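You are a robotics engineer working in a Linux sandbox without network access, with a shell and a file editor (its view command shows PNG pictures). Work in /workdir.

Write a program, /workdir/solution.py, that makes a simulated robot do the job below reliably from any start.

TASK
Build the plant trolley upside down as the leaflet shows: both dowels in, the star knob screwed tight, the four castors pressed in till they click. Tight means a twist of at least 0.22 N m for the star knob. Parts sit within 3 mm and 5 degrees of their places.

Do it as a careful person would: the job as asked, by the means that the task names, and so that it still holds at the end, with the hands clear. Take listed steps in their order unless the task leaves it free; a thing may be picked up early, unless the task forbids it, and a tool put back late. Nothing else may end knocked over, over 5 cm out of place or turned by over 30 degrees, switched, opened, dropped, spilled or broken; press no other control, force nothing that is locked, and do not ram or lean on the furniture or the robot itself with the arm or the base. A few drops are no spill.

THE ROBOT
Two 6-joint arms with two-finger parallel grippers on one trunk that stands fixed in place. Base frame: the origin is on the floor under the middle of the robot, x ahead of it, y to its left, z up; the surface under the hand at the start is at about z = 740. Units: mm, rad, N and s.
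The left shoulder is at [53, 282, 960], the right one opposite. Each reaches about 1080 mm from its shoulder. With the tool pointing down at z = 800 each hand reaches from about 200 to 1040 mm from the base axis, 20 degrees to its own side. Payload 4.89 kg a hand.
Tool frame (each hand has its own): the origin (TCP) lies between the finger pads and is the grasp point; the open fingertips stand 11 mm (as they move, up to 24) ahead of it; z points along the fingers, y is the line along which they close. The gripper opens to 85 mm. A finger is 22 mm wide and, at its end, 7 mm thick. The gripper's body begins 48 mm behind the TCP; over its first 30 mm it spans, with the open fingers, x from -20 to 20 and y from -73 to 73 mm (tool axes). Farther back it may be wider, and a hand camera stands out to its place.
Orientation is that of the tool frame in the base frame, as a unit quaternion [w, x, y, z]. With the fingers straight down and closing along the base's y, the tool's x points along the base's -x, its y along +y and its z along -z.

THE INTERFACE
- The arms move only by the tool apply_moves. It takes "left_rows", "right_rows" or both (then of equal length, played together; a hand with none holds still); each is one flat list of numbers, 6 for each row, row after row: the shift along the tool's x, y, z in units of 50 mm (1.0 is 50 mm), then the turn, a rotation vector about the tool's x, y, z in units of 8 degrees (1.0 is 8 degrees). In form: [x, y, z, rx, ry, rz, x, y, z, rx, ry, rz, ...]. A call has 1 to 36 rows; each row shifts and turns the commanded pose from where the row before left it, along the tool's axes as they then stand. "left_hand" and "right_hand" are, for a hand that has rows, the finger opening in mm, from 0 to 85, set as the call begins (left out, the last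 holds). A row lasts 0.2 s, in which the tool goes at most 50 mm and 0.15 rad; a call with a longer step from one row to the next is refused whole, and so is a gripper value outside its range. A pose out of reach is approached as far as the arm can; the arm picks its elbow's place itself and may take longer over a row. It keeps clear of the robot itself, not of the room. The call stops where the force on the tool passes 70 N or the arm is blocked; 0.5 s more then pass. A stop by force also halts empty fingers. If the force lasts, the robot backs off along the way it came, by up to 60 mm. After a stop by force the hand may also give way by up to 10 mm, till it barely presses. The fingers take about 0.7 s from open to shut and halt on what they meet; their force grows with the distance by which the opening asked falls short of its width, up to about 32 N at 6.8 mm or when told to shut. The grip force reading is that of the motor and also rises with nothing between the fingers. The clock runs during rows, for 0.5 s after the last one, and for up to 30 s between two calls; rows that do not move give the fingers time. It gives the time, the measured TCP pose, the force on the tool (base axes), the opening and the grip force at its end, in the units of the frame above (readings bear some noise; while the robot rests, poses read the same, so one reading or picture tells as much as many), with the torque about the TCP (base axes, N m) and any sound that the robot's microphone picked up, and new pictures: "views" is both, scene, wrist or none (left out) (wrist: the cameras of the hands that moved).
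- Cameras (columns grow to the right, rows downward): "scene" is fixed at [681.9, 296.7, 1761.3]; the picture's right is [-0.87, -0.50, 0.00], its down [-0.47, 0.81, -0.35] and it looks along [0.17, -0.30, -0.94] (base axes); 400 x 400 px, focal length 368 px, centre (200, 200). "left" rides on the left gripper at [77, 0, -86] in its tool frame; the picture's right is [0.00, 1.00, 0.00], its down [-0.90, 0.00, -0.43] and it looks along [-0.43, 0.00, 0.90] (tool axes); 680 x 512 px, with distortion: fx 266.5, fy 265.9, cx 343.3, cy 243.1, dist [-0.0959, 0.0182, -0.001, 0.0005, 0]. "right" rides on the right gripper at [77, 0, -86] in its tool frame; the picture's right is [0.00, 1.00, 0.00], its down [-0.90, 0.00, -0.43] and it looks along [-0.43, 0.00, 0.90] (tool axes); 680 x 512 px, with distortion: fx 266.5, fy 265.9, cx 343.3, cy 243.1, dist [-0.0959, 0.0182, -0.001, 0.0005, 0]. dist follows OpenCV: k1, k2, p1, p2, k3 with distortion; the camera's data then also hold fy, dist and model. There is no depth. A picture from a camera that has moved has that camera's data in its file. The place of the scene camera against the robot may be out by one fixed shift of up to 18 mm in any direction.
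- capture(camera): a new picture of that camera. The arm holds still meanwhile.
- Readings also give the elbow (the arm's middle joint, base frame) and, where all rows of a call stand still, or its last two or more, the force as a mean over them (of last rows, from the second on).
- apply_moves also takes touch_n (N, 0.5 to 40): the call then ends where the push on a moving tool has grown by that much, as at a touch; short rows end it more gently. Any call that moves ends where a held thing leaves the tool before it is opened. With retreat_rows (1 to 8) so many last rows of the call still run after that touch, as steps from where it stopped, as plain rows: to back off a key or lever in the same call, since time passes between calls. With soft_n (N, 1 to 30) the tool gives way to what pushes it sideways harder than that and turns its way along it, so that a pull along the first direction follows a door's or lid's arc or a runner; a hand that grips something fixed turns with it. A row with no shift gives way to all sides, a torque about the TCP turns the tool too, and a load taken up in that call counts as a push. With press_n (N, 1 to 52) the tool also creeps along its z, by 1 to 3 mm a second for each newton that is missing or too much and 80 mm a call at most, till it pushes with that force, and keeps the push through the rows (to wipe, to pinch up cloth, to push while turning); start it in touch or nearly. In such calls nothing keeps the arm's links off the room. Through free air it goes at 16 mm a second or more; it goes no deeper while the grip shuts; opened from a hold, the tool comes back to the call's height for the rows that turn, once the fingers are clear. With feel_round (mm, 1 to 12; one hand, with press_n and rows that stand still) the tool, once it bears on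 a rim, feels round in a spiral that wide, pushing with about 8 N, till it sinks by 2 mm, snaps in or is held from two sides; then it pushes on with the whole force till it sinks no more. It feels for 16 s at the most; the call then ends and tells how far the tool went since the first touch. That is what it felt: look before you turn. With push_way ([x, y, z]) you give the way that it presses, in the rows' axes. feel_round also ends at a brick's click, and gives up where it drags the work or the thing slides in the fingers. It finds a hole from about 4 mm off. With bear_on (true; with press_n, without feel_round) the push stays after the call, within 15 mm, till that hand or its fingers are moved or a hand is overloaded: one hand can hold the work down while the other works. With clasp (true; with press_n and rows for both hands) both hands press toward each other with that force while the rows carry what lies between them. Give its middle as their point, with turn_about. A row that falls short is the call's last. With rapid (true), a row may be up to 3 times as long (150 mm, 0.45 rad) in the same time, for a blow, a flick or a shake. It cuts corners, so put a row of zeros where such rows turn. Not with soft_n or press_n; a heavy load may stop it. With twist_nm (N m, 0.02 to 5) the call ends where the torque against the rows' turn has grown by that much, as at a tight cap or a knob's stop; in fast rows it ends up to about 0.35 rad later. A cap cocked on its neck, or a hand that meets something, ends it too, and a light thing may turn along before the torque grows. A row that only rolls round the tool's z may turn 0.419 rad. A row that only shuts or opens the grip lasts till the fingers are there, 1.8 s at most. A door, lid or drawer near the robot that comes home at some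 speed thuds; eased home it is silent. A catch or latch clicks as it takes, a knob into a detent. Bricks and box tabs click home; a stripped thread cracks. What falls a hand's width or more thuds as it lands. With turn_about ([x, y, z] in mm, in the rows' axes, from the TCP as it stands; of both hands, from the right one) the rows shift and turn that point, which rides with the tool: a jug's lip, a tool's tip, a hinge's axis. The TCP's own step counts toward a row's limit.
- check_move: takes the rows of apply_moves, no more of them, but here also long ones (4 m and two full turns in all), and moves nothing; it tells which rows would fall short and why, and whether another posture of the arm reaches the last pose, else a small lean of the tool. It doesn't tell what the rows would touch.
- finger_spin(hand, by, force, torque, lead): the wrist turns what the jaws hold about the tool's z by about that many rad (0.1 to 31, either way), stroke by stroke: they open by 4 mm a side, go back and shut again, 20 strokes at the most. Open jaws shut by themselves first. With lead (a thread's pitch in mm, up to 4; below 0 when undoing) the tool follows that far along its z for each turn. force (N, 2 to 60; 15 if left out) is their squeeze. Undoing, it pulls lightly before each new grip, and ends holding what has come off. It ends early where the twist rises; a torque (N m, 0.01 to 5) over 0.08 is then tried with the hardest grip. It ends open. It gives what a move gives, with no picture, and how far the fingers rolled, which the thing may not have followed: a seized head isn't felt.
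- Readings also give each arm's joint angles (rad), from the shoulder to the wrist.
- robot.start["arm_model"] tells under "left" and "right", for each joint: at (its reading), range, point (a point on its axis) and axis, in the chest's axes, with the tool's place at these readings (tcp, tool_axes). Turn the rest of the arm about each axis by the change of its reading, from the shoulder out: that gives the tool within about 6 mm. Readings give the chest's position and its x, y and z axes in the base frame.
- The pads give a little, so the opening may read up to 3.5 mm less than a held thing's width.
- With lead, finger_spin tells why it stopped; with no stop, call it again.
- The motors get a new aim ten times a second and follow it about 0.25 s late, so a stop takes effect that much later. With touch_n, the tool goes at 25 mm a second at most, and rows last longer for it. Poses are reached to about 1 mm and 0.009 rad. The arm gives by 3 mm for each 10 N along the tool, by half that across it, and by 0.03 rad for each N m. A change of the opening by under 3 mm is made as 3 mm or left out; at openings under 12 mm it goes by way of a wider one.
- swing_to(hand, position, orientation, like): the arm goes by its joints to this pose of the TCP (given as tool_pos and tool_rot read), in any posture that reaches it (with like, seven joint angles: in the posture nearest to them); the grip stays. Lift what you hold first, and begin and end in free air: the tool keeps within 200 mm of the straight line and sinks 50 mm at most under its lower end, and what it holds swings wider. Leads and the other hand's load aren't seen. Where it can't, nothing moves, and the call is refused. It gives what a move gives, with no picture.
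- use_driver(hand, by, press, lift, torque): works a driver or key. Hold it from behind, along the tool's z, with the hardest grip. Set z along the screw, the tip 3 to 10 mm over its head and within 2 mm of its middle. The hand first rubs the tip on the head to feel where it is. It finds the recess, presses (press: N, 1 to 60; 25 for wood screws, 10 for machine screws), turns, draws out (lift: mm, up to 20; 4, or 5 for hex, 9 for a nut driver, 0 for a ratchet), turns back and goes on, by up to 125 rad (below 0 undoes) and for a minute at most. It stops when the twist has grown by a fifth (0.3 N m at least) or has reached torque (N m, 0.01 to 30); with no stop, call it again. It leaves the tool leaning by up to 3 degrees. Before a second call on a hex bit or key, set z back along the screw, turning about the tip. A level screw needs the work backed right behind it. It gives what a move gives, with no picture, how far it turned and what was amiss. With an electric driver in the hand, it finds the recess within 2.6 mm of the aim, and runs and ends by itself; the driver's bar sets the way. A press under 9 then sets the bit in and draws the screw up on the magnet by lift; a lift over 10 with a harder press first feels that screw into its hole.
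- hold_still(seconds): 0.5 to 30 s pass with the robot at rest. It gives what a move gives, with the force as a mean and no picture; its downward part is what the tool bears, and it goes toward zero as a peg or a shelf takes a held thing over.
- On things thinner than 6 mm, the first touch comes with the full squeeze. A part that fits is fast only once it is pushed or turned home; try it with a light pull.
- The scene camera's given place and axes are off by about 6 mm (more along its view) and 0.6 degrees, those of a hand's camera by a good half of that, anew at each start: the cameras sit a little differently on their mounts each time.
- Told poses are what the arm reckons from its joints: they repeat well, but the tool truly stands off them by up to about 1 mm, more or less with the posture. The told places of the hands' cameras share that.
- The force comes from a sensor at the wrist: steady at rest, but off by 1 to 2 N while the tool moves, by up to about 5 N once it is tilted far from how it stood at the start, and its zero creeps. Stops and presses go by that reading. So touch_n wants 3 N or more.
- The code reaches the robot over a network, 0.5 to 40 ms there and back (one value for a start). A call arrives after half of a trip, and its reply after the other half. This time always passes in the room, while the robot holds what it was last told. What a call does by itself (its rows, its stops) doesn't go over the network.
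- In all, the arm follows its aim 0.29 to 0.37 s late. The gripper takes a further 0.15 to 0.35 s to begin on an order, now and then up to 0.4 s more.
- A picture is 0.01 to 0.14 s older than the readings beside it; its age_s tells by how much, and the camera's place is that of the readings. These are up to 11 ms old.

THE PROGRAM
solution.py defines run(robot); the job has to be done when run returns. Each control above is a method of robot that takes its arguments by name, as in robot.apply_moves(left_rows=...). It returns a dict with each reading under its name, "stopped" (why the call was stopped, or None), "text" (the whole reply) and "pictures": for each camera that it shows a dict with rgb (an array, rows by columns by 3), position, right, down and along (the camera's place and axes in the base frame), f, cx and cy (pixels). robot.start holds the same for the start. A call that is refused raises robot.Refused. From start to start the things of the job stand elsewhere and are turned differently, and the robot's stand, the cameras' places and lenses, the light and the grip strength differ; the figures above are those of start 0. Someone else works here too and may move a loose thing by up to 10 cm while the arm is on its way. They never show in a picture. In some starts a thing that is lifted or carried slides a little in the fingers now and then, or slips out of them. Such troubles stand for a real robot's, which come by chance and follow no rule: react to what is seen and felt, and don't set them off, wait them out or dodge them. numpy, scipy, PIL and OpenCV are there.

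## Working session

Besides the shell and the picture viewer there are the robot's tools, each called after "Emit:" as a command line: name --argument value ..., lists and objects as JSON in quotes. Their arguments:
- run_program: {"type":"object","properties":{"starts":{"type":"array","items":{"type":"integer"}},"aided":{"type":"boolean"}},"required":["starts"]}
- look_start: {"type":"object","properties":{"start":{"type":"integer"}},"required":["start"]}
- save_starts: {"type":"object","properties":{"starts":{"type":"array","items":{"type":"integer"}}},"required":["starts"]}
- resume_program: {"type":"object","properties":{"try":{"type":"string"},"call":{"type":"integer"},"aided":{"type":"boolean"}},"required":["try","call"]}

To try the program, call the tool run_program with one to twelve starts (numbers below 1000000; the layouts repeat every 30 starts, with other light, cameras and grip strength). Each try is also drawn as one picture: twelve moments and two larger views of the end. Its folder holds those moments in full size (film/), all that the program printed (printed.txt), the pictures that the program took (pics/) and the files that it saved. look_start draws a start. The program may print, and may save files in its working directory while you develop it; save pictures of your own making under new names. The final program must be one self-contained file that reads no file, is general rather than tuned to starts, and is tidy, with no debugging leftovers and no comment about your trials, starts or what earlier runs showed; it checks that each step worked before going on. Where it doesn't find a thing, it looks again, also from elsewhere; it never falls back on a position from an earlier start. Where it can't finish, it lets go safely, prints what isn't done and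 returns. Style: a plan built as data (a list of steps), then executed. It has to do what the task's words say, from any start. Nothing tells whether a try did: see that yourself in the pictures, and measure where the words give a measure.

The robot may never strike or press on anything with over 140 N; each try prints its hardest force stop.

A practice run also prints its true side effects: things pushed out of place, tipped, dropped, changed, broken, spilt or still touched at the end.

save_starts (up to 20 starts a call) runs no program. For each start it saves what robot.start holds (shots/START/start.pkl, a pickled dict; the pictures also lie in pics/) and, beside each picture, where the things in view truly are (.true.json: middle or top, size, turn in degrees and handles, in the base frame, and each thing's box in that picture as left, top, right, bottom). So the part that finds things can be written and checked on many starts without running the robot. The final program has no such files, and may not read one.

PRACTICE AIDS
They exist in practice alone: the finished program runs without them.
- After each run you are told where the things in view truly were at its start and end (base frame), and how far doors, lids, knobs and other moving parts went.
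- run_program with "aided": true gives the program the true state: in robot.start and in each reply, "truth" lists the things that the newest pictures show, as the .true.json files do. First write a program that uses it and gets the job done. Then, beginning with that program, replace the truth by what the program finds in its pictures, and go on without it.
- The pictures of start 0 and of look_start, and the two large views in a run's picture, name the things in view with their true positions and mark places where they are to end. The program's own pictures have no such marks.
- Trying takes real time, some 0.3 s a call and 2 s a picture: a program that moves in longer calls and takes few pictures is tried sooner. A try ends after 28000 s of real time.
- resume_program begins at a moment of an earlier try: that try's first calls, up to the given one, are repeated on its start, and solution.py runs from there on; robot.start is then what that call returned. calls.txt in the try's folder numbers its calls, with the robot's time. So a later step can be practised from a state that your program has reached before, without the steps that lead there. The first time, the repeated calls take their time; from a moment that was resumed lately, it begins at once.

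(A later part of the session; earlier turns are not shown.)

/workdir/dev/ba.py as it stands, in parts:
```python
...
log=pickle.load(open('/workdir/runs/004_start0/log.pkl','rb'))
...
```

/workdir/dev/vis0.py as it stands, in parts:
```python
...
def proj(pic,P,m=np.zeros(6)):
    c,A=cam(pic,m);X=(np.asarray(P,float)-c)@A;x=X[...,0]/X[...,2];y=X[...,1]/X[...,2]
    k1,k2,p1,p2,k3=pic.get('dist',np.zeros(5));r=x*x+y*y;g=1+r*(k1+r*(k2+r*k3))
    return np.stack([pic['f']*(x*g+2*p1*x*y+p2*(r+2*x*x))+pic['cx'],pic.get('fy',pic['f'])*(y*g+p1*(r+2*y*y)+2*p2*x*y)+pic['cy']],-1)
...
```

View /tmp/m.png

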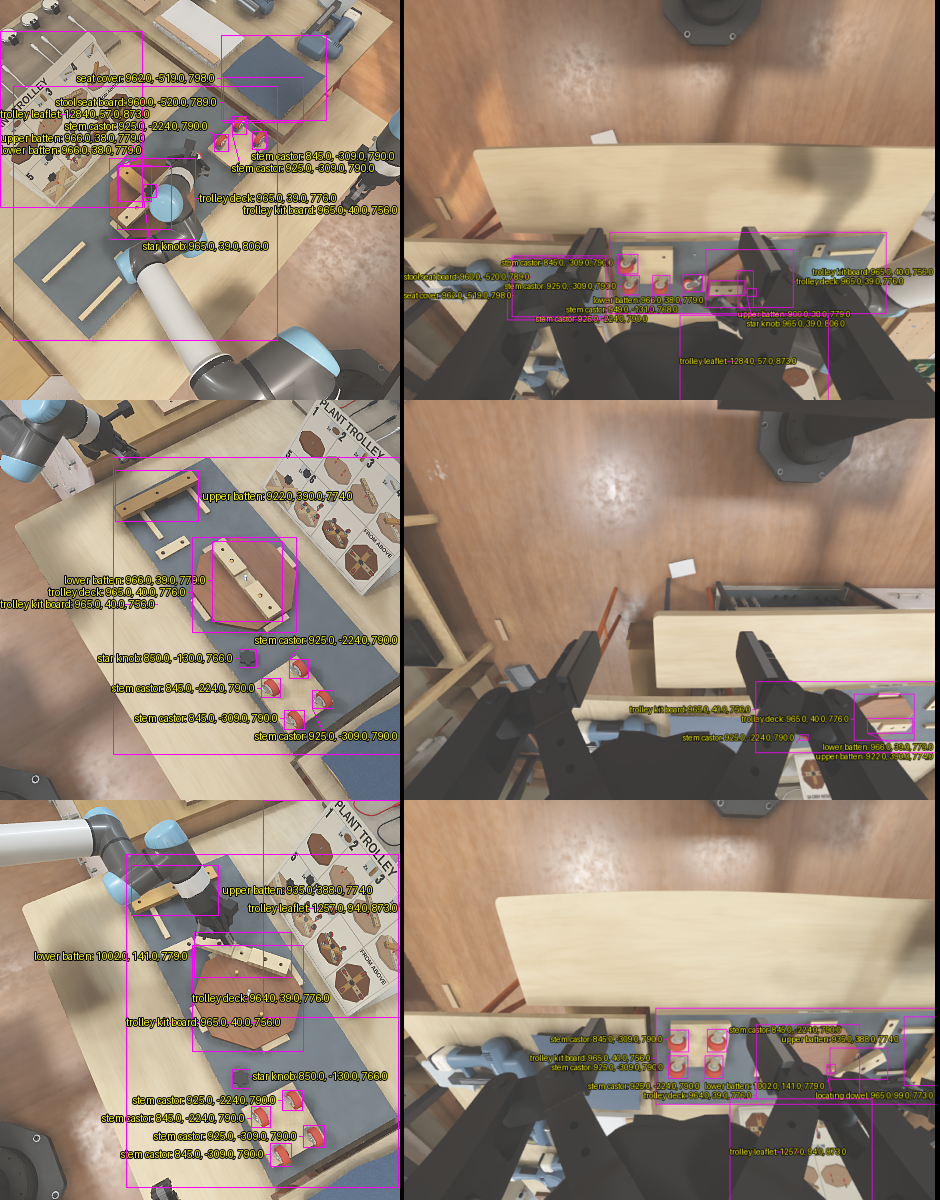

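```bash
cd /workdir; ls; ls dev runs; cat dev/motion.py
```

```text
dev
kin.py
pics
runs
shots
solution.py
start0
truth.py
dev:
aided.py
ba.py
base.py
c1.py
c2.py
c3.py
e1.py
e10.py
e11.py
e12.py
e2.py
e3.py
e4.py
e5.py
e6.py
e7.py
e8.py
e9.py
mont.py
motion.py
r1.py
r2.py
vis0.py

runs:
002_start1
004_start0
005_start0
006_start0
007_start0
008_start0
009_start0
010_start0
011_start0
012_start0
013_start0
014_start0
015_start0
016_start0
017_start1
018_start2
018_start3
018_start4
018_start5
018_start6
018_start7
018_start8
018_start9
import cv2
import numpy as np
from scipy.ndimage import map_coordinates
from scipy.optimize import least_squares
from scipy.spatial.transform import Rotation

UP = np.array([0.0, 0.0, 1.0])


class Trouble(Exception):
    """A step did not work out; the message says what was seen or felt."""


# ---------------------------------------------------------------- geometry

def rotation(vector):
    return cv2.Rodrigues(np.asarray(vector, float))[0]


def rotation_vector(matrix):
    return Rotation.from_matrix(matrix).as_rotvec()


def spin(degrees):
    return rotation(UP * np.radians(degrees))


def heading(degrees):
    return spin(degrees)[:, 0]


def wrap(degrees, period=360.0):
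    return (degrees + period / 2) % period - period / 2


def attitude(azimuth, lean):
    """Tool pointing down, leaning toward the azimuth, jaws level, camera on top."""
    return spin(azimuth) @ rotation([0, -np.radians(lean), 0]) @ np.diag([1.0, -1.0, -1.0])


# -------------------------------------------------------------------- arms

class Arm:
    """One arm: its kinematics, its last readings and the pose that it was last told."""

    def __init__(self, robot, side):
        self.robot, self.side = robot, side
        model = robot.start["arm_model"][side]
        self.movable = [i for i, (low, high) in enumerate(model["range"]) if high > low]
        self.model = {key: np.array(model[key], float)[self.movable] for key in ("at", "range", "point", "axis")}
        self.model_tool = np.array(model["tcp"]), np.array(model["tool_axes"]).T
        self.chest = np.array(robot.start["chest position"]), np.array(robot.start["chest axes"]).T
        self.shoulder = self.chest[0] + self.chest[1] @ self.model["point"][0]
        self.heard = ""
        self.read(robot.start)
        self.aim = self.p, self.R
        self.home = self.p

    def read(self, reply):
        def value(name):
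            return np.array(reply[f"{self.side}_{name}"], float)
        self.p = value("tool_pos")
        self.R = Rotation.from_quat(np.roll(value("tool_rot"), -1)).as_matrix()
        self.q = value("joint angles")[self.movable]
        self.force, self.torque = value("contact_force"), value("ft_torque")
        self.gap = float(value("finger_gap"))
        self.stopped = reply["stopped"]
        self.heard += reply.get("heard") or ""

    def forward(self, q):
        """Tool position, tool axes and Jacobian at these joint angles."""
        t, R = self.chest
        axes, points = [], []
        for axis, point, angle in zip(self.model["axis"], self.model["point"], q - self.model["at"]):
            axes.append(R @ axis)
            points.append(R @ point + t)
            step = rotation(axis * angle / np.linalg.norm(axis))
            t, R = t + R @ (point - step @ point), R @ step
        p = R @ self.model_tool[0] + t
        return p, R @ self.model_tool[1], np.vstack([np.cross(axes, p - points).T, 300 * np.transpose(axes)])

    def solve(self, p, R, seed):
        q = np.array(seed)
        for _ in range(40):
            at, axes, jacobian = self.forward(q)
            error = np.r_[p - at, 300 * rotation_vector(R @ axes.T)]
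            if np.linalg.norm(error) < 0.1:
                return q
            step = np.linalg.solve(jacobian.T @ jacobian + 10 * np.eye(6), jacobian.T @ error)
            q += step * min(1, 0.4 / np.abs(step).max())
            q[2] = max(q[2], 0.05)
        return None

    def posture(self, p, R):
        """Joint angles for a pose, elbow up and within the joints' ranges, or None."""
        q = self.solve(p, R, np.r_[self.model["at"][:5], np.pi])
        if q is None:
            return None
        q[5] = wrap(q[5], 2 * np.pi)
        low, high = self.model["range"].T
        return q if np.all((q > low + 0.02) & (q < high - 0.02)) else None

    def ease(self, p, R):
        """How comfortably a pose is reached: 0 not at all, 1 far from every limit."""
        q = self.posture(p, R)
        return 0.0 if q is None else min(1.0, q[2], 0.3 + 5 * (self.model["range"][5, 1] - abs(q[5])))

    def within_reach(self, p, R):
        """The point itself or, if that is too far, the nearest one toward the shoulder."""
        inward = (self.shoulder - p) * [1, 1, 0]
        for back in range(0, 250, 10):
            point = p + back * inward / np.linalg.norm(inward)
            if self.ease(point, R) > 0.25:
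                return point
        raise Trouble(f"the {self.side} arm cannot reach {np.round(p)}")

    def rows_to(self, p, R, step):
        """Rows for a straight move from the aim to this pose, which becomes the aim."""
        p0, R0 = self.aim
        swing = rotation_vector(R0.T @ R)
        count = max(1, int(np.ceil(max(np.linalg.norm(p - p0) / step, np.linalg.norm(swing) / 0.14))))
        self.aim = p, R
        return [np.r_[(R0 @ rotation(swing * i / count)).T @ (p - p0) / 50, np.degrees(swing) / 8] / count
                for i in range(count)]

    def play(self, rows, jaws=None, **options):
        if jaws is not None:
            options[f"{self.side}_hand"] = float(jaws)
        for first in range(0, len(rows), 36):
            options[f"{self.side}_rows"] = np.ravel(rows[first:first + 36]).tolist()
            self.read(self.robot.apply_moves(**options))
            if self.stopped:
                self.aim = self.p, self.R
                return

    def line(self, p, R=None, step=40, wait=0, rest=2, jaws=None, **options):
        """Straight move, with still rows before (wait) and after (rest)."""
        rows = self.rows_to(np.array(p, float), self.aim[1] if R is None else R, step)
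        self.play([np.zeros(6)] * wait + rows + [np.zeros(6)] * rest, jaws, **options)

    def set_jaws(self, gap):
        self.play([np.zeros(6)] * 3, gap)

    def trim(self):
        """In free air: take out what the measured pose stands off the aim."""
        p, R = self.aim
        if np.linalg.norm(self.p - p) > 0.8 or np.linalg.norm(rotation_vector(self.R.T @ R)) > 0.01:
            self.aim = self.p, self.R
            self.line(p, R)

    def travel(self, p, R, high, jaws=None):
        """Through free air by the joints; a long roll of the wrist is done up at the height high."""
        goal = self.posture(p, R)
        if goal is None:
            raise Trouble(f"the {self.side} arm cannot reach {np.round(p)}")
        start = self.solve(*self.aim, self.q)
        postures = [self.q if start is None else start, goal]
        if abs(goal[5] - postures[0][5]) > 2:
            postures[1:1] = [self.drawn_in(q, high) for q in postures]
        rows = []
        for a, b in zip(postures, postures[1:]):
            count = int(np.abs(b - a) @ [20, 18, 10, 6, 6, 7.5]) + 1
            for i in range(1, count + 1):
                rows += self.rows_to(*self.forward(a + (b - a) * i / count)[:2], 45)
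        self.play(rows + self.rows_to(p, R, 45) + [np.zeros(6)], jaws)
        if self.stopped:
            raise Trouble(f"the {self.side} arm met something on its way: {self.stopped}")

    def drawn_in(self, q, high):
        """The posture with the same attitude, raised and drawn toward the shoulder."""
        p, R, _ = self.forward(q)
        out = (p - self.shoulder) * [1, 1, 0]
        p = p - out * max(0, 1 - 790 / np.linalg.norm(out))
        raised = self.solve(np.r_[p[:2], max(p[2], high)], R, q)
        return q if raised is None else raised
```

```bash
cd /workdir; cat dev/aided.py; cat dev/vis0.py
```

```text
import pickle
np.set_printoptions(precision=1,suppress=True,linewidth=200)
class Run:
    def __init__(s,robot):
        s.r=robot;s.L=Arm(robot,'left');s.R=Arm(robot,'right');s.log=[];s.T={}
    def say(s,a,tag):
        print(f"{a.side[0]} {tag} p{a.p} e{a.p-a.aim[0]} er{np.degrees(rotation_vector(a.R@a.aim[1].T))} F{a.force} Tz {a.torque[2]} gap {a.gap} q {a.q[2]:.2f} {a.q[5]:.2f}",a.stopped or '',a.heard);a.heard=''
    def shot(s,a,name):
        o=s.r.capture(camera=a.side);t=o.get('truth');pic=o['pictures'][a.side]
        s.log.append(dict(name=name,hand=a.side,pic=pic,p=a.p,R=a.R,gap=a.gap,truth=t))
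        return t['things'] if isinstance(t,dict) else t
    def find(s,t,name,near,lim=130):
        c=[x for x in t if x['name']==name]
        c.sort(key=lambda x:np.linalg.norm(np.array(x['centre'])-near))
        if not c or np.linalg.norm(np.array(c[0]['centre'])-near)>lim: print('  not in truth',name);return None
        d=np.array(c[0]['centre'])-near
        print('  ',name,c[0]['centre'],c[0]['yaw'],c[0]['tilt'],'off',d,'<<<<<<<<' if np.linalg.norm(d)>2.5 or c[0]['tilt']>2 else '')
        return c[0]
    def transfer(s,a,name,c0,yaw0,az0,lean,off,opening,c1,az1,depth,push,back,side=0):
        """off: TCP from the true centre in the az frame"""
        c0=np.array(c0,float);R=attitude(az0,lean);off=np.array([off[0],0,off[1]])
        g=c0+spin(az0)@off
        a.travel(a.within_reach(g+55*UP,R),R,1020,jaws=85)
        for k in range(3):
            x=s.find(s.shot(a,'pre '+name),name,c0)
            if x is None or np.linalg.norm(x['centre']-c0)<2.5:break
            c0=np.array(x['centre']);g=c0+spin(az0)@off;a.travel(a.within_reach(g+55*UP,R),R,1020)
        a.line(g+25*UP,jaws=opening,wait=2);a.line(g,step=12);a.trim();a.set_jaws(0);s.say(a,'shut')
        s.shot(a,'shut '+name);rel=a.R.T@(c0-a.p)
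        a.line(g+25*UP,step=12,rest=0);a.line(a.within_reach(g+85*UP,R));s.say(a,'lifted')
        s.find(s.shot(a,'held '+name),name,a.p+a.R@rel)
        c1=np.array(c1() if callable(c1) else c1,float);R=attitude(az1,lean);seat=c1-R@rel
        a.travel(a.within_reach(seat+(depth+25)*UP+spin(az1)@[-back,side,0],R),R,1020)
        x=s.find(s.shot(a,'look '+name),name,a.p+a.R@rel)
        if a.gap<5: raise Trouble('lost '+name)
        if x is not None and np.linalg.norm(x['centre']-a.p-a.R@rel)>2: rel=a.R.T@(x['centre']-a.p);seat=c1-R@rel
        a.line(seat+(depth+25)*UP,rest=0);a.line(seat+(depth+4)*UP,step=15);a.trim();s.say(a,'hover')
        s.find(s.shot(a,'hover '+name),name,a.p+a.R@rel)
        a.line(seat+(depth-5)*UP,step=4);s.say(a,'enter')
        if depth>5 and a.p[2]-a.aim[0][2]>2.5:
            print('BLOCKED')
            a.line(a.aim[0]+3*UP)
            a.play([np.zeros(6)]*5,press_n=8,feel_round=4,push_way=(a.R.T@-UP).tolist());s.say(a,'feel');a.aim=a.p-5*UP,a.R
            seat[:2]=a.p[:2]
        if push:
            a.line(seat-3*UP,step=4);s.say(a,'seat')
            a.line(seat-push/1.6*UP,step=4);s.say(a,'push')
            a.line(np.r_[a.aim[0][:2],a.p[2]-1],step=8);s.say(a,'unload')
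            a.set_jaws(opening);a.line(a.within_reach(a.aim[0]+60*UP,R),jaws=opening)
            a.set_jaws(85)
            s.find(s.shot(a,'after '+name),name,c1)
        return seat,rel
def run(robot):
    s=Run(robot);L,R=s.L,s.R
    try:
        for p,az,lean in(([850,100,950],-35,30),([900,130,880],-80,35),([830,330,900],-30,25),([850,290,880],-75,30)):
            L.travel(np.array(p,float),attitude(az,lean),1020,jaws=85);s.shot(L,'survey')
        for c,h in(((840,230,768),-20),((900,230,768),100)):
            s.transfer(L,'locating dowel',c,0,-35,35,(-8,27),30,(965,h,773),-35,10,12,30)
        def corner(lean,f,z): return np.array([f,0,z])[[0,2]]-(attitude(0,lean)@[-11,0,21.5])[[0,2]]
        s.transfer(L,'lower batten',(935,302,774),0,-9,50,corner(50,-40,-5.5),62,(965,40,779),-90,27,10,0,45)
        s.transfer(L,'upper batten',(935,388,774),0,-2,35,corner(35,-43,-5.5),58,(965,40,779),0,27,10,0,45)
        seat,rel=s.transfer(L,'star knob',(850,-130,766.5),0,-60,45,corner(45,-1,-8.5),56,(965,40,807),-25,1.5,0,40)
        c=np.array([965,40,807.])
        for k in range(3):
            B=attitude(-85,45);A=attitude(-25,45)
            for az in np.linspace(-25,-85,9)[1:]:
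                rows=(rows if az!=-32.5 else [])+L.rows_to(c-attitude(az,45)@rel-(4 if k==0 else 0)*UP,attitude(az,45),40)
            L.play([np.zeros(6)]*5+rows+[np.zeros(6)]*2,0,twist_nm=.45);s.say(L,'stroke')
            if k==0:
                L.line(L.aim[0]+8*UP,step=4);s.say(L,'pull');L.line(L.aim[0]-4*UP,step=4)
            rows=[]
            for az in np.linspace(-85,-25,9)[1:]:rows+=L.rows_to(c-attitude(az,45)@rel,attitude(az,45),40)
            L.play([np.zeros(6)]*5+rows,54)
        L.line(L.aim[0]+70*UP);L.set_jaws(85);s.find(s.shot(L,'after knob'),'star knob',c)
        L.travel(np.array([800,-100,950.]),attitude(-50,35),1020);s.shot(L,'survey castors')
        def hole(a,name,d):
            def f():
                x=s.T[name];u=heading(x['yaw']);return np.array(x['centre'])+u*np.sign(u@d)*100+27*UP
            return f
        def upd(t):
            for x in t:
                if 'batten' in x['name']:s.T[x['name']]=x
        for e in s.log: upd(e['truth']['things'] if isinstance(e['truth'],dict) else e['truth'])
        h=hole(L,'upper batten',[1,0,0])
        s.transfer(L,'stem castor',(845,-224.5,790),0,-90,57,(-13.5,16),48,lambda:h()+9.5*heading(-26),-26,15,27,65)
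        L.travel(np.array([700,350,1000.]),attitude(-35,35),1020)
        for p,az,lean in(([800,-280,930],35,30),([830,-60,930],35,35),([900,-90,880],80,40)):
            R.travel(np.array(p,float),attitude(az,lean),1020,jaws=85);upd(s.shot(R,'survey right'))
        for c0,name,d,az in(((845,-309.5,790),'lower batten',[0,1,0],37),((925,-309.5,790),'lower batten',[0,-1,0],45),((925,-224.5,790),'upper batten',[-1,0,0],45)):
            h=hole(R,name,d)
            s.transfer(R,'stem castor',c0,0,90,55,(-4.7,10.7),48,lambda:h()-9.5*heading(az),az,15,27,65)
        R.travel(np.array([850,-50,950.]),attitude(40,35),1020);s.shot(R,'final')
    except Trouble as e: print('TROUBLE',e)
    finally:
        pickle.dump(s.log,open('log.pkl','wb'))
import numpy as np,cv2,pickle
from scipy.spatial.transform import Rotation as Rot
from scipy.optimize import least_squares
from scipy.ndimage import map_coordinates
np.set_printoptions(precision=2,suppress=True,linewidth=170)
def rv(v): return Rot.from_rotvec(v).as_matrix()
def cam(pic,m=np.zeros(6)):
    A=np.array([pic['right'],pic['down'],pic['along']]).T;u,_,v=np.linalg.svd(A);A=u@v
    return np.array(pic['position'])+A@m[:3],A@rv(m[3:6])
def proj(pic,P,m=np.zeros(6)):
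    c,A=cam(pic,m);X=(np.asarray(P,float)-c)@A;x=X[...,0]/X[...,2];y=X[...,1]/X[...,2]
    k1,k2,p1,p2,k3=pic.get('dist',np.zeros(5));r=x*x+y*y;g=1+r*(k1+r*(k2+r*k3))
    return np.stack([pic['f']*(x*g+2*p1*x*y+p2*(r+2*x*x))+pic['cx'],pic.get('fy',pic['f'])*(y*g+p1*(r+2*y*y)+2*p2*x*y)+pic['cy']],-1)
def ortho(pic,x0,x1,y0,y1,z,s,m=np.zeros(6)):
    X,Y=np.meshgrid(np.arange(x1,x0,-s),np.arange(y1,y0,-s),indexing='ij')
    uv=proj(pic,np.stack([X,Y,X*0+z],-1),m).astype(np.float32)
    return cv2.remap(pic['rgb'],uv[...,0],uv[...,1],cv2.INTER_CUBIC)
def hole(pic,uv,r):
    g=cv2.GaussianBlur(pic['rgb'].astype(np.float32).sum(2),(0,0),0.6)
    u,v=np.round(uv).astype(int);w=int(r*1.5+9)
    if u<w or v<w or u>679-w or v>511-w:return None
    p=g[v-w:v+w+1,u-w:u+w+1];s=cv2.GaussianBlur(p,(0,0),r*.5)-cv2.GaussianBlur(p,(0,0),r*1.3);j,i=np.unravel_index(s.argmin(),s.shape)
    c=np.array([u-w+i,v-w+j],float);a=np.linspace(0,2*np.pi,32,endpoint=False);d=np.stack([np.cos(a),np.sin(a)],1);t=np.arange(r*.3,r*1.8,.1)
    for it in range(3):
        S=c+d[:,None]*t[None,:,None];pr=map_coordinates(g,[S[...,1],S[...,0]],order=3,mode='nearest');k=np.diff(pr,axis=1).argmax(1);E=c+d*(t[k]+.05)[:,None]
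        e=cv2.fitEllipse(E.astype(np.float32));c=np.array(e[0])
    return c,e[1]
```

```bash
cd /workdir; cat dev/ba.py; cat dev/mont.py; cat dev/base.py | head -60; python3 -c "
import pickle
L=pickle.load(open('runs/018_start2/log.pkl','rb'))
for i,e in enumerate(L): print(i,e['name'],e['hand'],e['p'].round(0),e['gap'])
print(L[0]['truth'])
"
```

```text
from vis0 import *
log=pickle.load(open('/workdir/runs/004_start0/log.pkl','rb'))
P={'dL':(965,100,770),'dR':(965,-20,770),'l0':(835,302,783),'l1':(875,302,783),'l2':(935,302,774),'l3':(995,302,783),'l4':(1035,302,783),'u0':(835,388,783),'u1':(935,388,783),'u2':(1035,388,783)}
vis={0:'dL dR l0 l1 l2 l3 l4 u0 u1 u2',1:'dL dR l0 l1 l2 l3 l4 u0 u2',2:'dL dR l1 l2 l3 l4 u1 u2',3:'dL l1 l2 l3 l4 u1 u2',4:'dL dR l4',5:'dL dR',6:'dL',8:'dL dR l3'}
obs=[]
for i,ns in vis.items():
    pic=log[i]['pic']
    for n in ns.split():
        D=np.linalg.norm(np.array(P[n])-pic['position']);h=hole(pic,proj(pic,P[n]),4.7*266/D)
        if h is None:continue
        obs.append((i,n,h[0]));Z=(np.array(P[n])-pic['position'])@pic['along']
        if i in(2,3,5):print(i,n,h[0],h[0]-proj(pic,P[n]),np.array(h[1])*Z/266)
N=list(P)
def f(x):
    return np.concatenate([proj(log[i]['pic'],x[6+3*N.index(n):9+3*N.index(n)],x[:6])-uv for i,n,uv in obs]+[x[:3]/30,x[3:6]/.06])
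s=least_squares(f,np.r_[np.zeros(6),np.ravel([P[n] for n in N])],loss='soft_l1',f_scale=.5,x_scale='jac')
print(s.x[:3],np.degrees(s.x[3:6]))
for k,n in enumerate(N):print(n,s.x[6+3*k:9+3*k])
r=s.fun[:-6].reshape(-1,2)
for i in vis:print(i,np.array([r[k] for k,o in enumerate(obs) if o[0]==i]).ravel())
np.save('/tmp/m.npy',s.x[:6])
import sys,pickle,numpy as np,cv2
log=pickle.load(open(sys.argv[1]+'/log.pkl','rb'));idx=[int(x) for x in sys.argv[3:]] or range(len(log));nc=int(sys.argv[2])
ims=[]
for i in idx:
    im=cv2.resize(log[i]['pic']['rgb'][:,:,::-1],(680,512)).copy();cv2.putText(im,f"{i} {log[i]['name']}",(5,20),0,0.6,(0,255,0),2);ims.append(im)
while len(ims)%nc:ims.append(ims[0]*0)
cv2.imwrite('/tmp/m.png',np.vstack([np.hstack(ims[i:i+nc]) for i in range(0,len(ims),nc)]))
import numpy as np, cv2, pickle
from scipy.spatial.transform import Rotation as Rot
np.set_printoptions(precision=2,suppress=True,linewidth=170)
DOWN=np.diag([-1.,1,-1]); UP=np.array([0,0,1.])
def rv(v): return Rot.from_rotvec(v).as_matrix()
def vr(R): return Rot.from_matrix(R).as_rotvec()
def ori(az,tilt,roll=180):
    return Rot.from_euler('ZY',[az,-tilt],degrees=True).as_matrix()@DOWN@Rot.from_euler('z',roll,degrees=True).as_matrix()
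def quat(R):
    x,y,z,w=Rot.from_matrix(R).as_quat(); return [w,x,y,z]
IDX=[0,1,3,4,5,6]
class Arm:
    def __init__(s,robot,h,model,log):
        s.r=robot;s.h=h;s.m=model;s.log=log
        s.take(robot.start); s.aimR=s.R.copy(); s.lost=False; s.cp,s.cR=s.p.copy(),s.R.copy()
    def take(s,o):
        h=s.h;s.o=o
        s.p=np.array(o[h+'_tool_pos'],float);w,x,y,z=o[h+'_tool_rot'];s.R=Rot.from_quat([x,y,z,w]).as_matrix()
        s.q=np.array(o[h+'_joint angles']);s.F=np.array(o[h+'_contact_force']);s.T=np.array(o[h+'_ft_torque']);s.gap=o[h+'_finger_gap'];s.gf=o[h+'_grip_force']
    def fk(s,q):
        m=s.m;R=np.eye(3);t=np.array([0,0,960.]);A=[];P=[]
        for i in IDX:
            a=np.array(m['axis'][i]);p=np.array(m['point'][i]);A.append(R@a);P.append(R@p+t)
            Ri=rv(a/np.linalg.norm(a)*(q[i]-m['at'][i]));t=t+R@(p-Ri@p);R=R@Ri
        return R@np.array(m['tcp'])+t,R@np.array(m['tool_axes']).T,np.array(A),np.array(P)
    def ik(s,p,R,q0):
        q=np.array(q0,float)
        for it in range(60):
            a,B,A,P=s.fk(q);e=np.r_[p-a,300*vr(R@B.T)]
            if np.linalg.norm(e)<0.05:return q
            J=np.vstack([np.cross(A,a-P).T,300*A.T]);dq=np.linalg.solve(J.T@J+10*np.eye(6),J.T@e)
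            q[IDX]+=dq*min(1,0.4/abs(dq).max());q[3]=max(q[3],0.05)
        return None
    def rows(s,p,R,step=45,ang=0.14,n=None):
        w=vr(s.cR.T@R);n=n or max(1,int(np.ceil(max(np.linalg.norm(p-s.cp)/step,np.linalg.norm(w)/ang))))
        out=[]
        for i in range(n):
            Ri=s.cR@rv(w*i/n);out.append(np.r_[Ri.T@(p-s.cp)/n/50,np.degrees(w/n)/8])
        return out
    def call(s,rows,grip=None,**k):
        a={s.h+'_rows':[float(x) for r in rows for x in r]}
        if grip is not None:a[s.h+'_hand']=float(grip)
        o=s.r.apply_moves(**a,**k);s.take(o);return o
    def go(s,p,R=None,grip=None,step=45,ang=0.14,n=None,still=0,fine=0,**k):
        p=np.array(p,float);R=s.aimR if R is None else R;s.aimR=R
        if s.lost: s.cp,s.cR=s.p.copy(),s.R.copy();s.lost=False
        for it in range(1+fine):
            if it: s.cp=p+.7*(s.p-p);s.cR=rv(.7*vr(s.R@R.T))@R
            rows=s.rows(p,R,step,ang,n)+[np.zeros(6)]*(2 if fine else still)
            for i in range(0,len(rows),36):
                o=s.call(rows[i:i+36],grip,**k)
                if o['stopped']:s.lost=True;break
            s.cp,s.cR=p,R;s.say('go')
            if o['stopped'] or np.linalg.norm(s.p-p)<.35 and np.linalg.norm(vr(s.R@R.T))<.004:break
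        return o
    def glide(s,p,R,q6):
        p=np.array(p,float);q0=np.array(s.m['at']);q0[6]=q6;q1=s.ik(p,R,q0);qa=s.ik(s.p,s.R,s.q)
        if s.lost: s.cp,s.cR=s.p.copy(),s.R.copy();s.lost=False
        n=int(np.abs(q1-qa)[IDX].dot([22,20,12,7.5,7.5,7.5]))+1;rows=[]
        for i in range(1,n+1):
0 survey left [850. 100. 950.] 85.2
1 survey left [900. 130. 879.] 85.2
2 survey left [830. 330. 899.] 85.2
3 survey left [850. 290. 880.] 85.2
4 pre locating dowel left [833. 235. 850.] 85.2
5 shut locating dowel left [833. 235. 795.] 10.0
6 held locating dowel left [833. 235. 880.] 10.0
7 look locating dowel left [933.   2. 835.] 10.0
8 hover locating dowel left [957. -15. 814.] 10.0
9 after locating dowel left [958. -15. 858.] 85.2
10 pre locating dowel left [894. 234. 850.] 85.2
11 shut locating dowel left [894. 234. 795.] 10.0
12 held locating dowel left [893. 234. 880.] 10.0
13 look locating dowel left [934. 121. 835.] 10.0
14 hover locating dowel left [959. 104. 814.] 10.0
15 after locating dowel left [959. 104. 858.] 84.8
16 pre lower batten left [887. 310. 845.] 84.8
17 shut lower batten left [886. 309. 791.] 40.0
18 held lower batten left [886. 310. 876.] 40.0
19 look lower batten left [962. 105. 848.] 40.0
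20 hover lower batten left [964.  89. 827.] 40.0
21 after lower batten left [964.  89. 856.] 85.2
22 pre upper batten left [888. 390. 848.] 85.2
23 shut upper batten left [889. 390. 793.] 40.0
24 held upper batten left [889. 390. 878.] 40.0
25 look upper batten left [919.  86. 850.] 40.0
26 hover upper batten left [918.  40. 828.] 40.0
27 after upper batten left [918.  40. 857.] 85.2
28 pre star knob left [ 846. -123.  835.] 85.2
29 shut star knob left [ 846. -123.  781.] 35.6
30 held star knob left [ 846. -123.  866.] 35.6
31 look star knob left [922.  59. 848.] 35.6
32 hover star knob left [958.  44. 826.] 35.6
33 after knob left [957.  43. 891.] 85.2
34 survey castors left [ 800. -100.  949.] 85.2
35 pre stem castor left [ 846. -211.  860.] 85.2
36 shut stem castor left [ 846. -212.  806.] 22.8
37 held stem castor left [ 846. -211.  891.] 22.8
38 look stem castor left [1006.   70.  862.] 22.8
39 hover stem castor left [1062.   42.  841.] 22.8
40 after stem castor left [1062.   42.  880.] 84.8
41 survey right right [ 800. -280.  930.] 85.2
42 survey right right [830. -59. 930.] 85.2
43 survey right right [900. -90. 880.] 85.2
44 pre stem castor right [ 846. -313.  856.] 85.2
45 shut stem castor right [ 845. -314.  801.] 26.4
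46 held stem castor right [ 845. -315.  886.] 26.4
47 look stem castor right [901.  92. 858.] 26.4
48 hover stem castor right [954. 132. 836.] 26.4
49 after stem castor right [954. 132. 875.] 85.2
50 pre stem castor right [ 924. -314.  856.] 85.2
51 shut stem castor right [ 925. -314.  800.] 26.8
52 held stem castor right [ 925. -314.  885.] 26.8
53 look stem castor right [ 908. -116.  857.] 26.8
54 hover stem castor right [955. -70. 836.] 26.8
55 after stem castor right [955. -70. 875.] 85.2
56 pre stem castor right [ 925. -229.  857.] 85.2
57 pre stem castor right [ 921. -231.  858.] 85.2
58 shut stem castor right [ 924. -233.  804.] 25.6
59 held stem castor right [ 921. -232.  887.] 25.6
60 look stem castor right [811. -18. 858.] 25.6
61 hover stem castor right [856.  28. 837.] 25.6
62 after stem castor right [862.  25. 879.] 84.8
63 final right [851. -49. 952.] 84.8
[{'name': 'lower batten', 'centre': [935.0, 302.0, 774.0], 'size': [240.0, 40.0, 18.0], 'yaw': 0.0, 'tilt': 0, 'foot_top_z': [765.0, 783.0]}, {'name': 'upper batten', 'centre': [935.0, 388.0, 774.0], 'size': [240.0, 40.0, 18.0], 'yaw': 0.0, 'tilt': 0, 'foot_top_z': [765.0, 783.0]}, {'name': 'locating dowel', 'centre': [840.0, 230.0, 768.0], 'size': [10.0, 10.0, 26.0], 'yaw': -90.0, 'tilt': 0, 'foot_top_z': [755.0, 781.0]}, {'name': 'locating dowel', 'centre': [900.0, 230.0, 768.0], 'size': [10.0, 10.0, 26.0], 'yaw': -90.0, 'tilt': 0, 'foot_top_z': [755.0, 781.0]}, {'name': 'star knob', 'centre': [850.0, -130.0, 766.0], 'size': [41.0, 36.0, 23.0], 'yaw': 0.0, 'tilt': 0, 'foot_top_z': [755.0, 778.0]}, {'name': 'stem castor', 'centre': [845.0, -224.0, 790.0], 'size': [45.0, 28.0, 66.0], 'yaw': -90.0, 'tilt': 0, 'foot_top_z': [757.0, 823.0]}, {'name': 'stem castor', 'centre': [845.0, -309.0, 790.0], 'size': [45.0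, 28.0, 66.0], 'yaw': -90.0, 'tilt': 0, 'foot_top_z': [757.0, 823.0]}, {'name': 'stem castor', 'centre': [925.0, -224.0, 790.0], 'size': [45.0, 28.0, 66.0], 'yaw': -90.0, 'tilt': 0, 'foot_top_z': [757.0, 823.0]}, {'name': 'stem castor', 'centre': [925.0, -309.0, 790.0], 'size': [45.0, 28.0, 66.0], 'yaw': -90.0, 'tilt': 0, 'foot_top_z': [757.0, 823.0]}, {'name': 'trolley deck', 'centre': [965.0, 40.0, 776.0], 'size': [250.0, 250.0, 42.0], 'yaw': -90.0, 'tilt': 0, 'foot_top_z': [755.0, 797.0]}, {'name': 'trolley kit board', 'centre': [965.0, 40.0, 756.0], 'size': [800.0, 320.0, 32.0], 'yaw': -90.0, 'tilt': 0, 'foot_top_z': [740.0, 772.0]}]
```

View /workdir/start0/pics/000_scene.png

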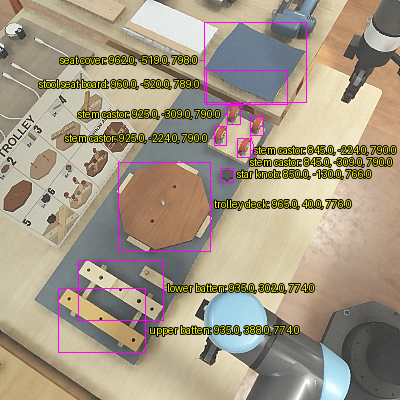

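```bash
cd /workdir; rm -f /tmp/m.png; python3 dev/mont.py runs/018_start2 3 0 1 3 4 7 19
```

```text
(no output)
```

View /tmp/m.png

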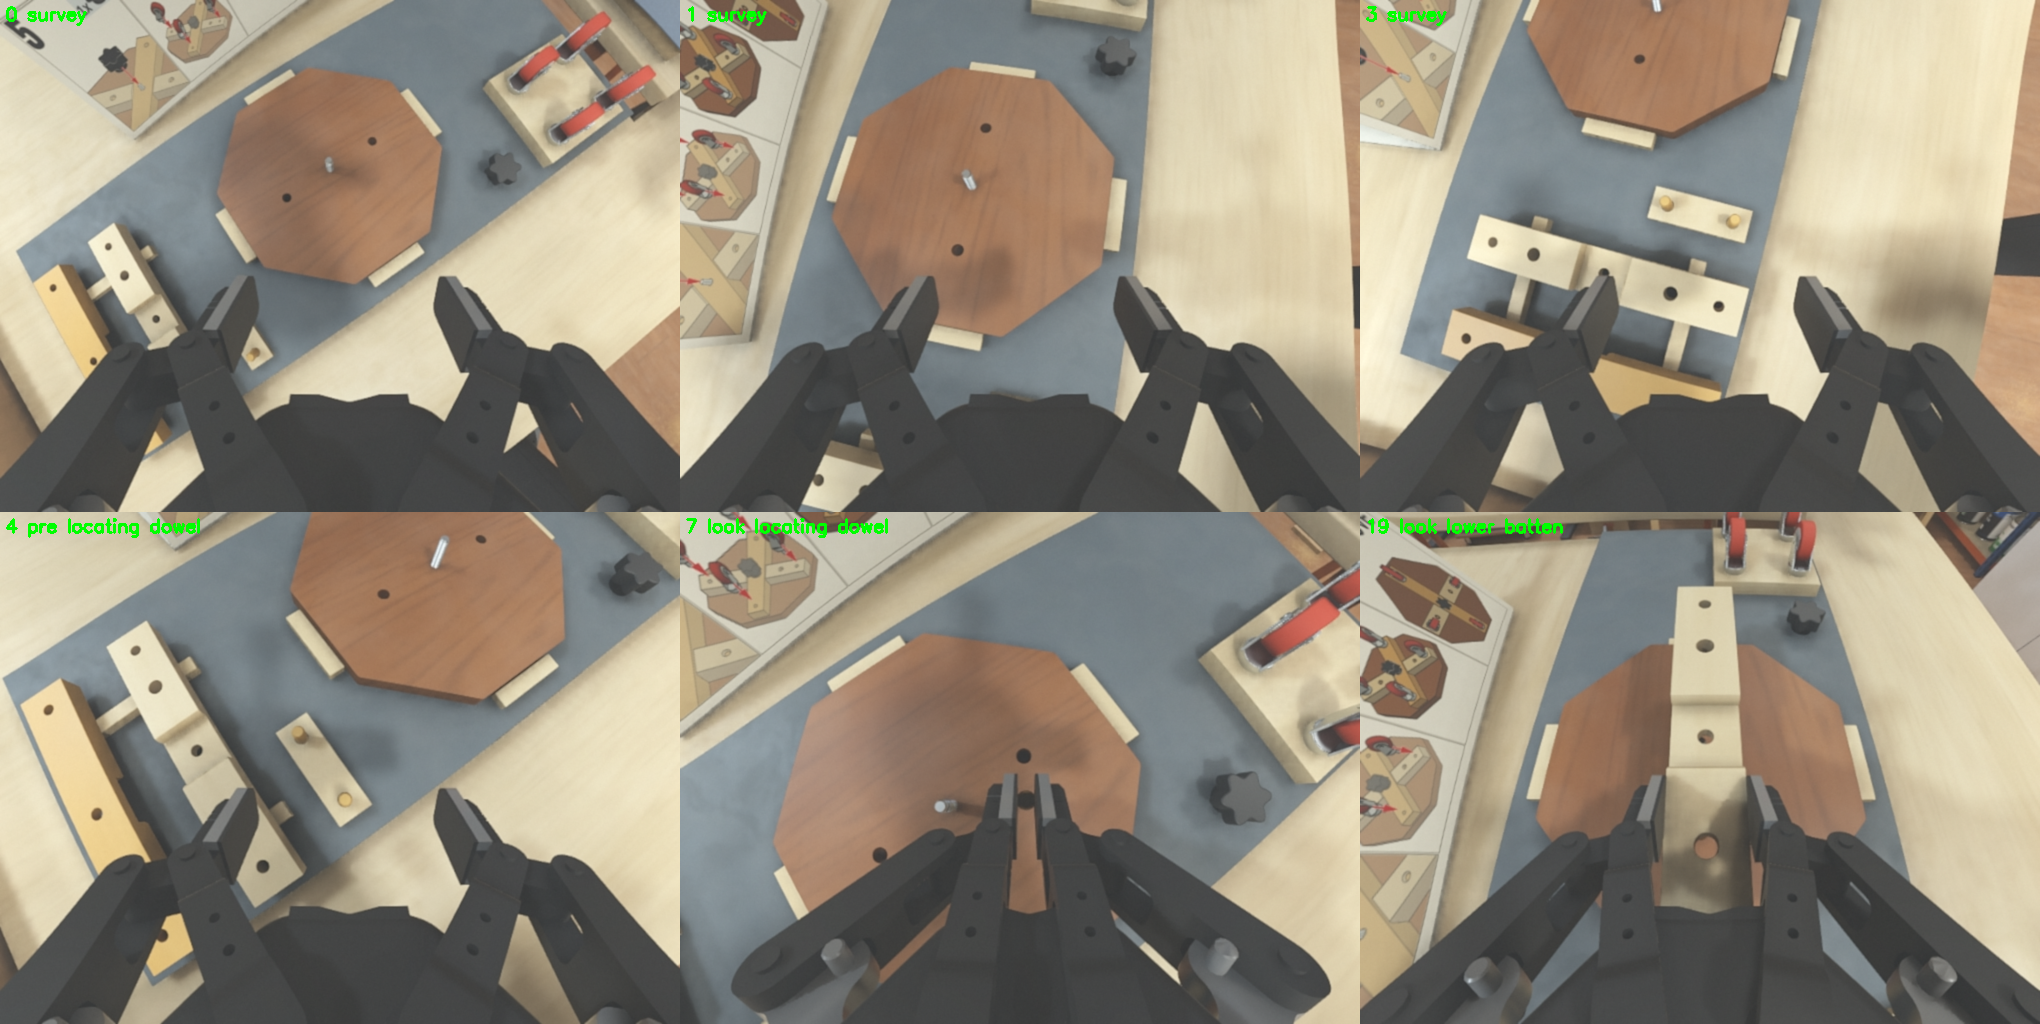

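```bash
cd /workdir; cat > dev/crop.py <<'E'
import sys,pickle,numpy as np,cv2
sys.path.insert(0,'/workdir/dev')
from vis0 import proj
def crop(e,P,mm=45,out=400):
    pic=e['pic'];u,v=proj(pic,P);D=np.linalg.norm(np.array(P)-pic['position']);w=mm*266/D*1.1
    s=out/2/w;M=np.array([[s,0,out/2-u*s],[0,s,out/2-v*s]])
    im=cv2.warpAffine(pic['rgb'][:,:,::-1],M,(out,out),flags=cv2.INTER_CUBIC)
    return im
def sheet(ims,nc,path='/tmp/m.png'):
    while len(ims)%nc:ims.append(ims[0]*0)
    cv2.imwrite(path,np.vstack([np.hstack(ims[i:i+nc]) for i in range(0,len(ims),nc)]))
if __name__=='__main__':
    L=pickle.load(open('runs/018_start2/log.pkl','rb'))
    def near(i,name,c):
        t=[x for x in L[i]['truth'] if x['name']==name];t.sort(key=lambda x:np.linalg.norm(np.array(x['centre'])-c));return t[0]['centre']
    ims=[crop(L[i],near(i,'stem castor',c)) for i,c in[(35,(845,-224,790)),(36,(925,-224,790)),(36,(845,-224,790)),(38,L[38]['p']),(45,(845,-309,790)),(44,(845,-309,790)),(54,(965,140,806)),(60,(965,-60,806)),(60,(965,140,806)),(61,(965,-60,806)),(62,(865,40,806)),(28,(845,-224,790))]]
    sheet(ims,4)
E
rm -f /tmp/m.png; python3 dev/crop.py
```

```text
(no output)
```

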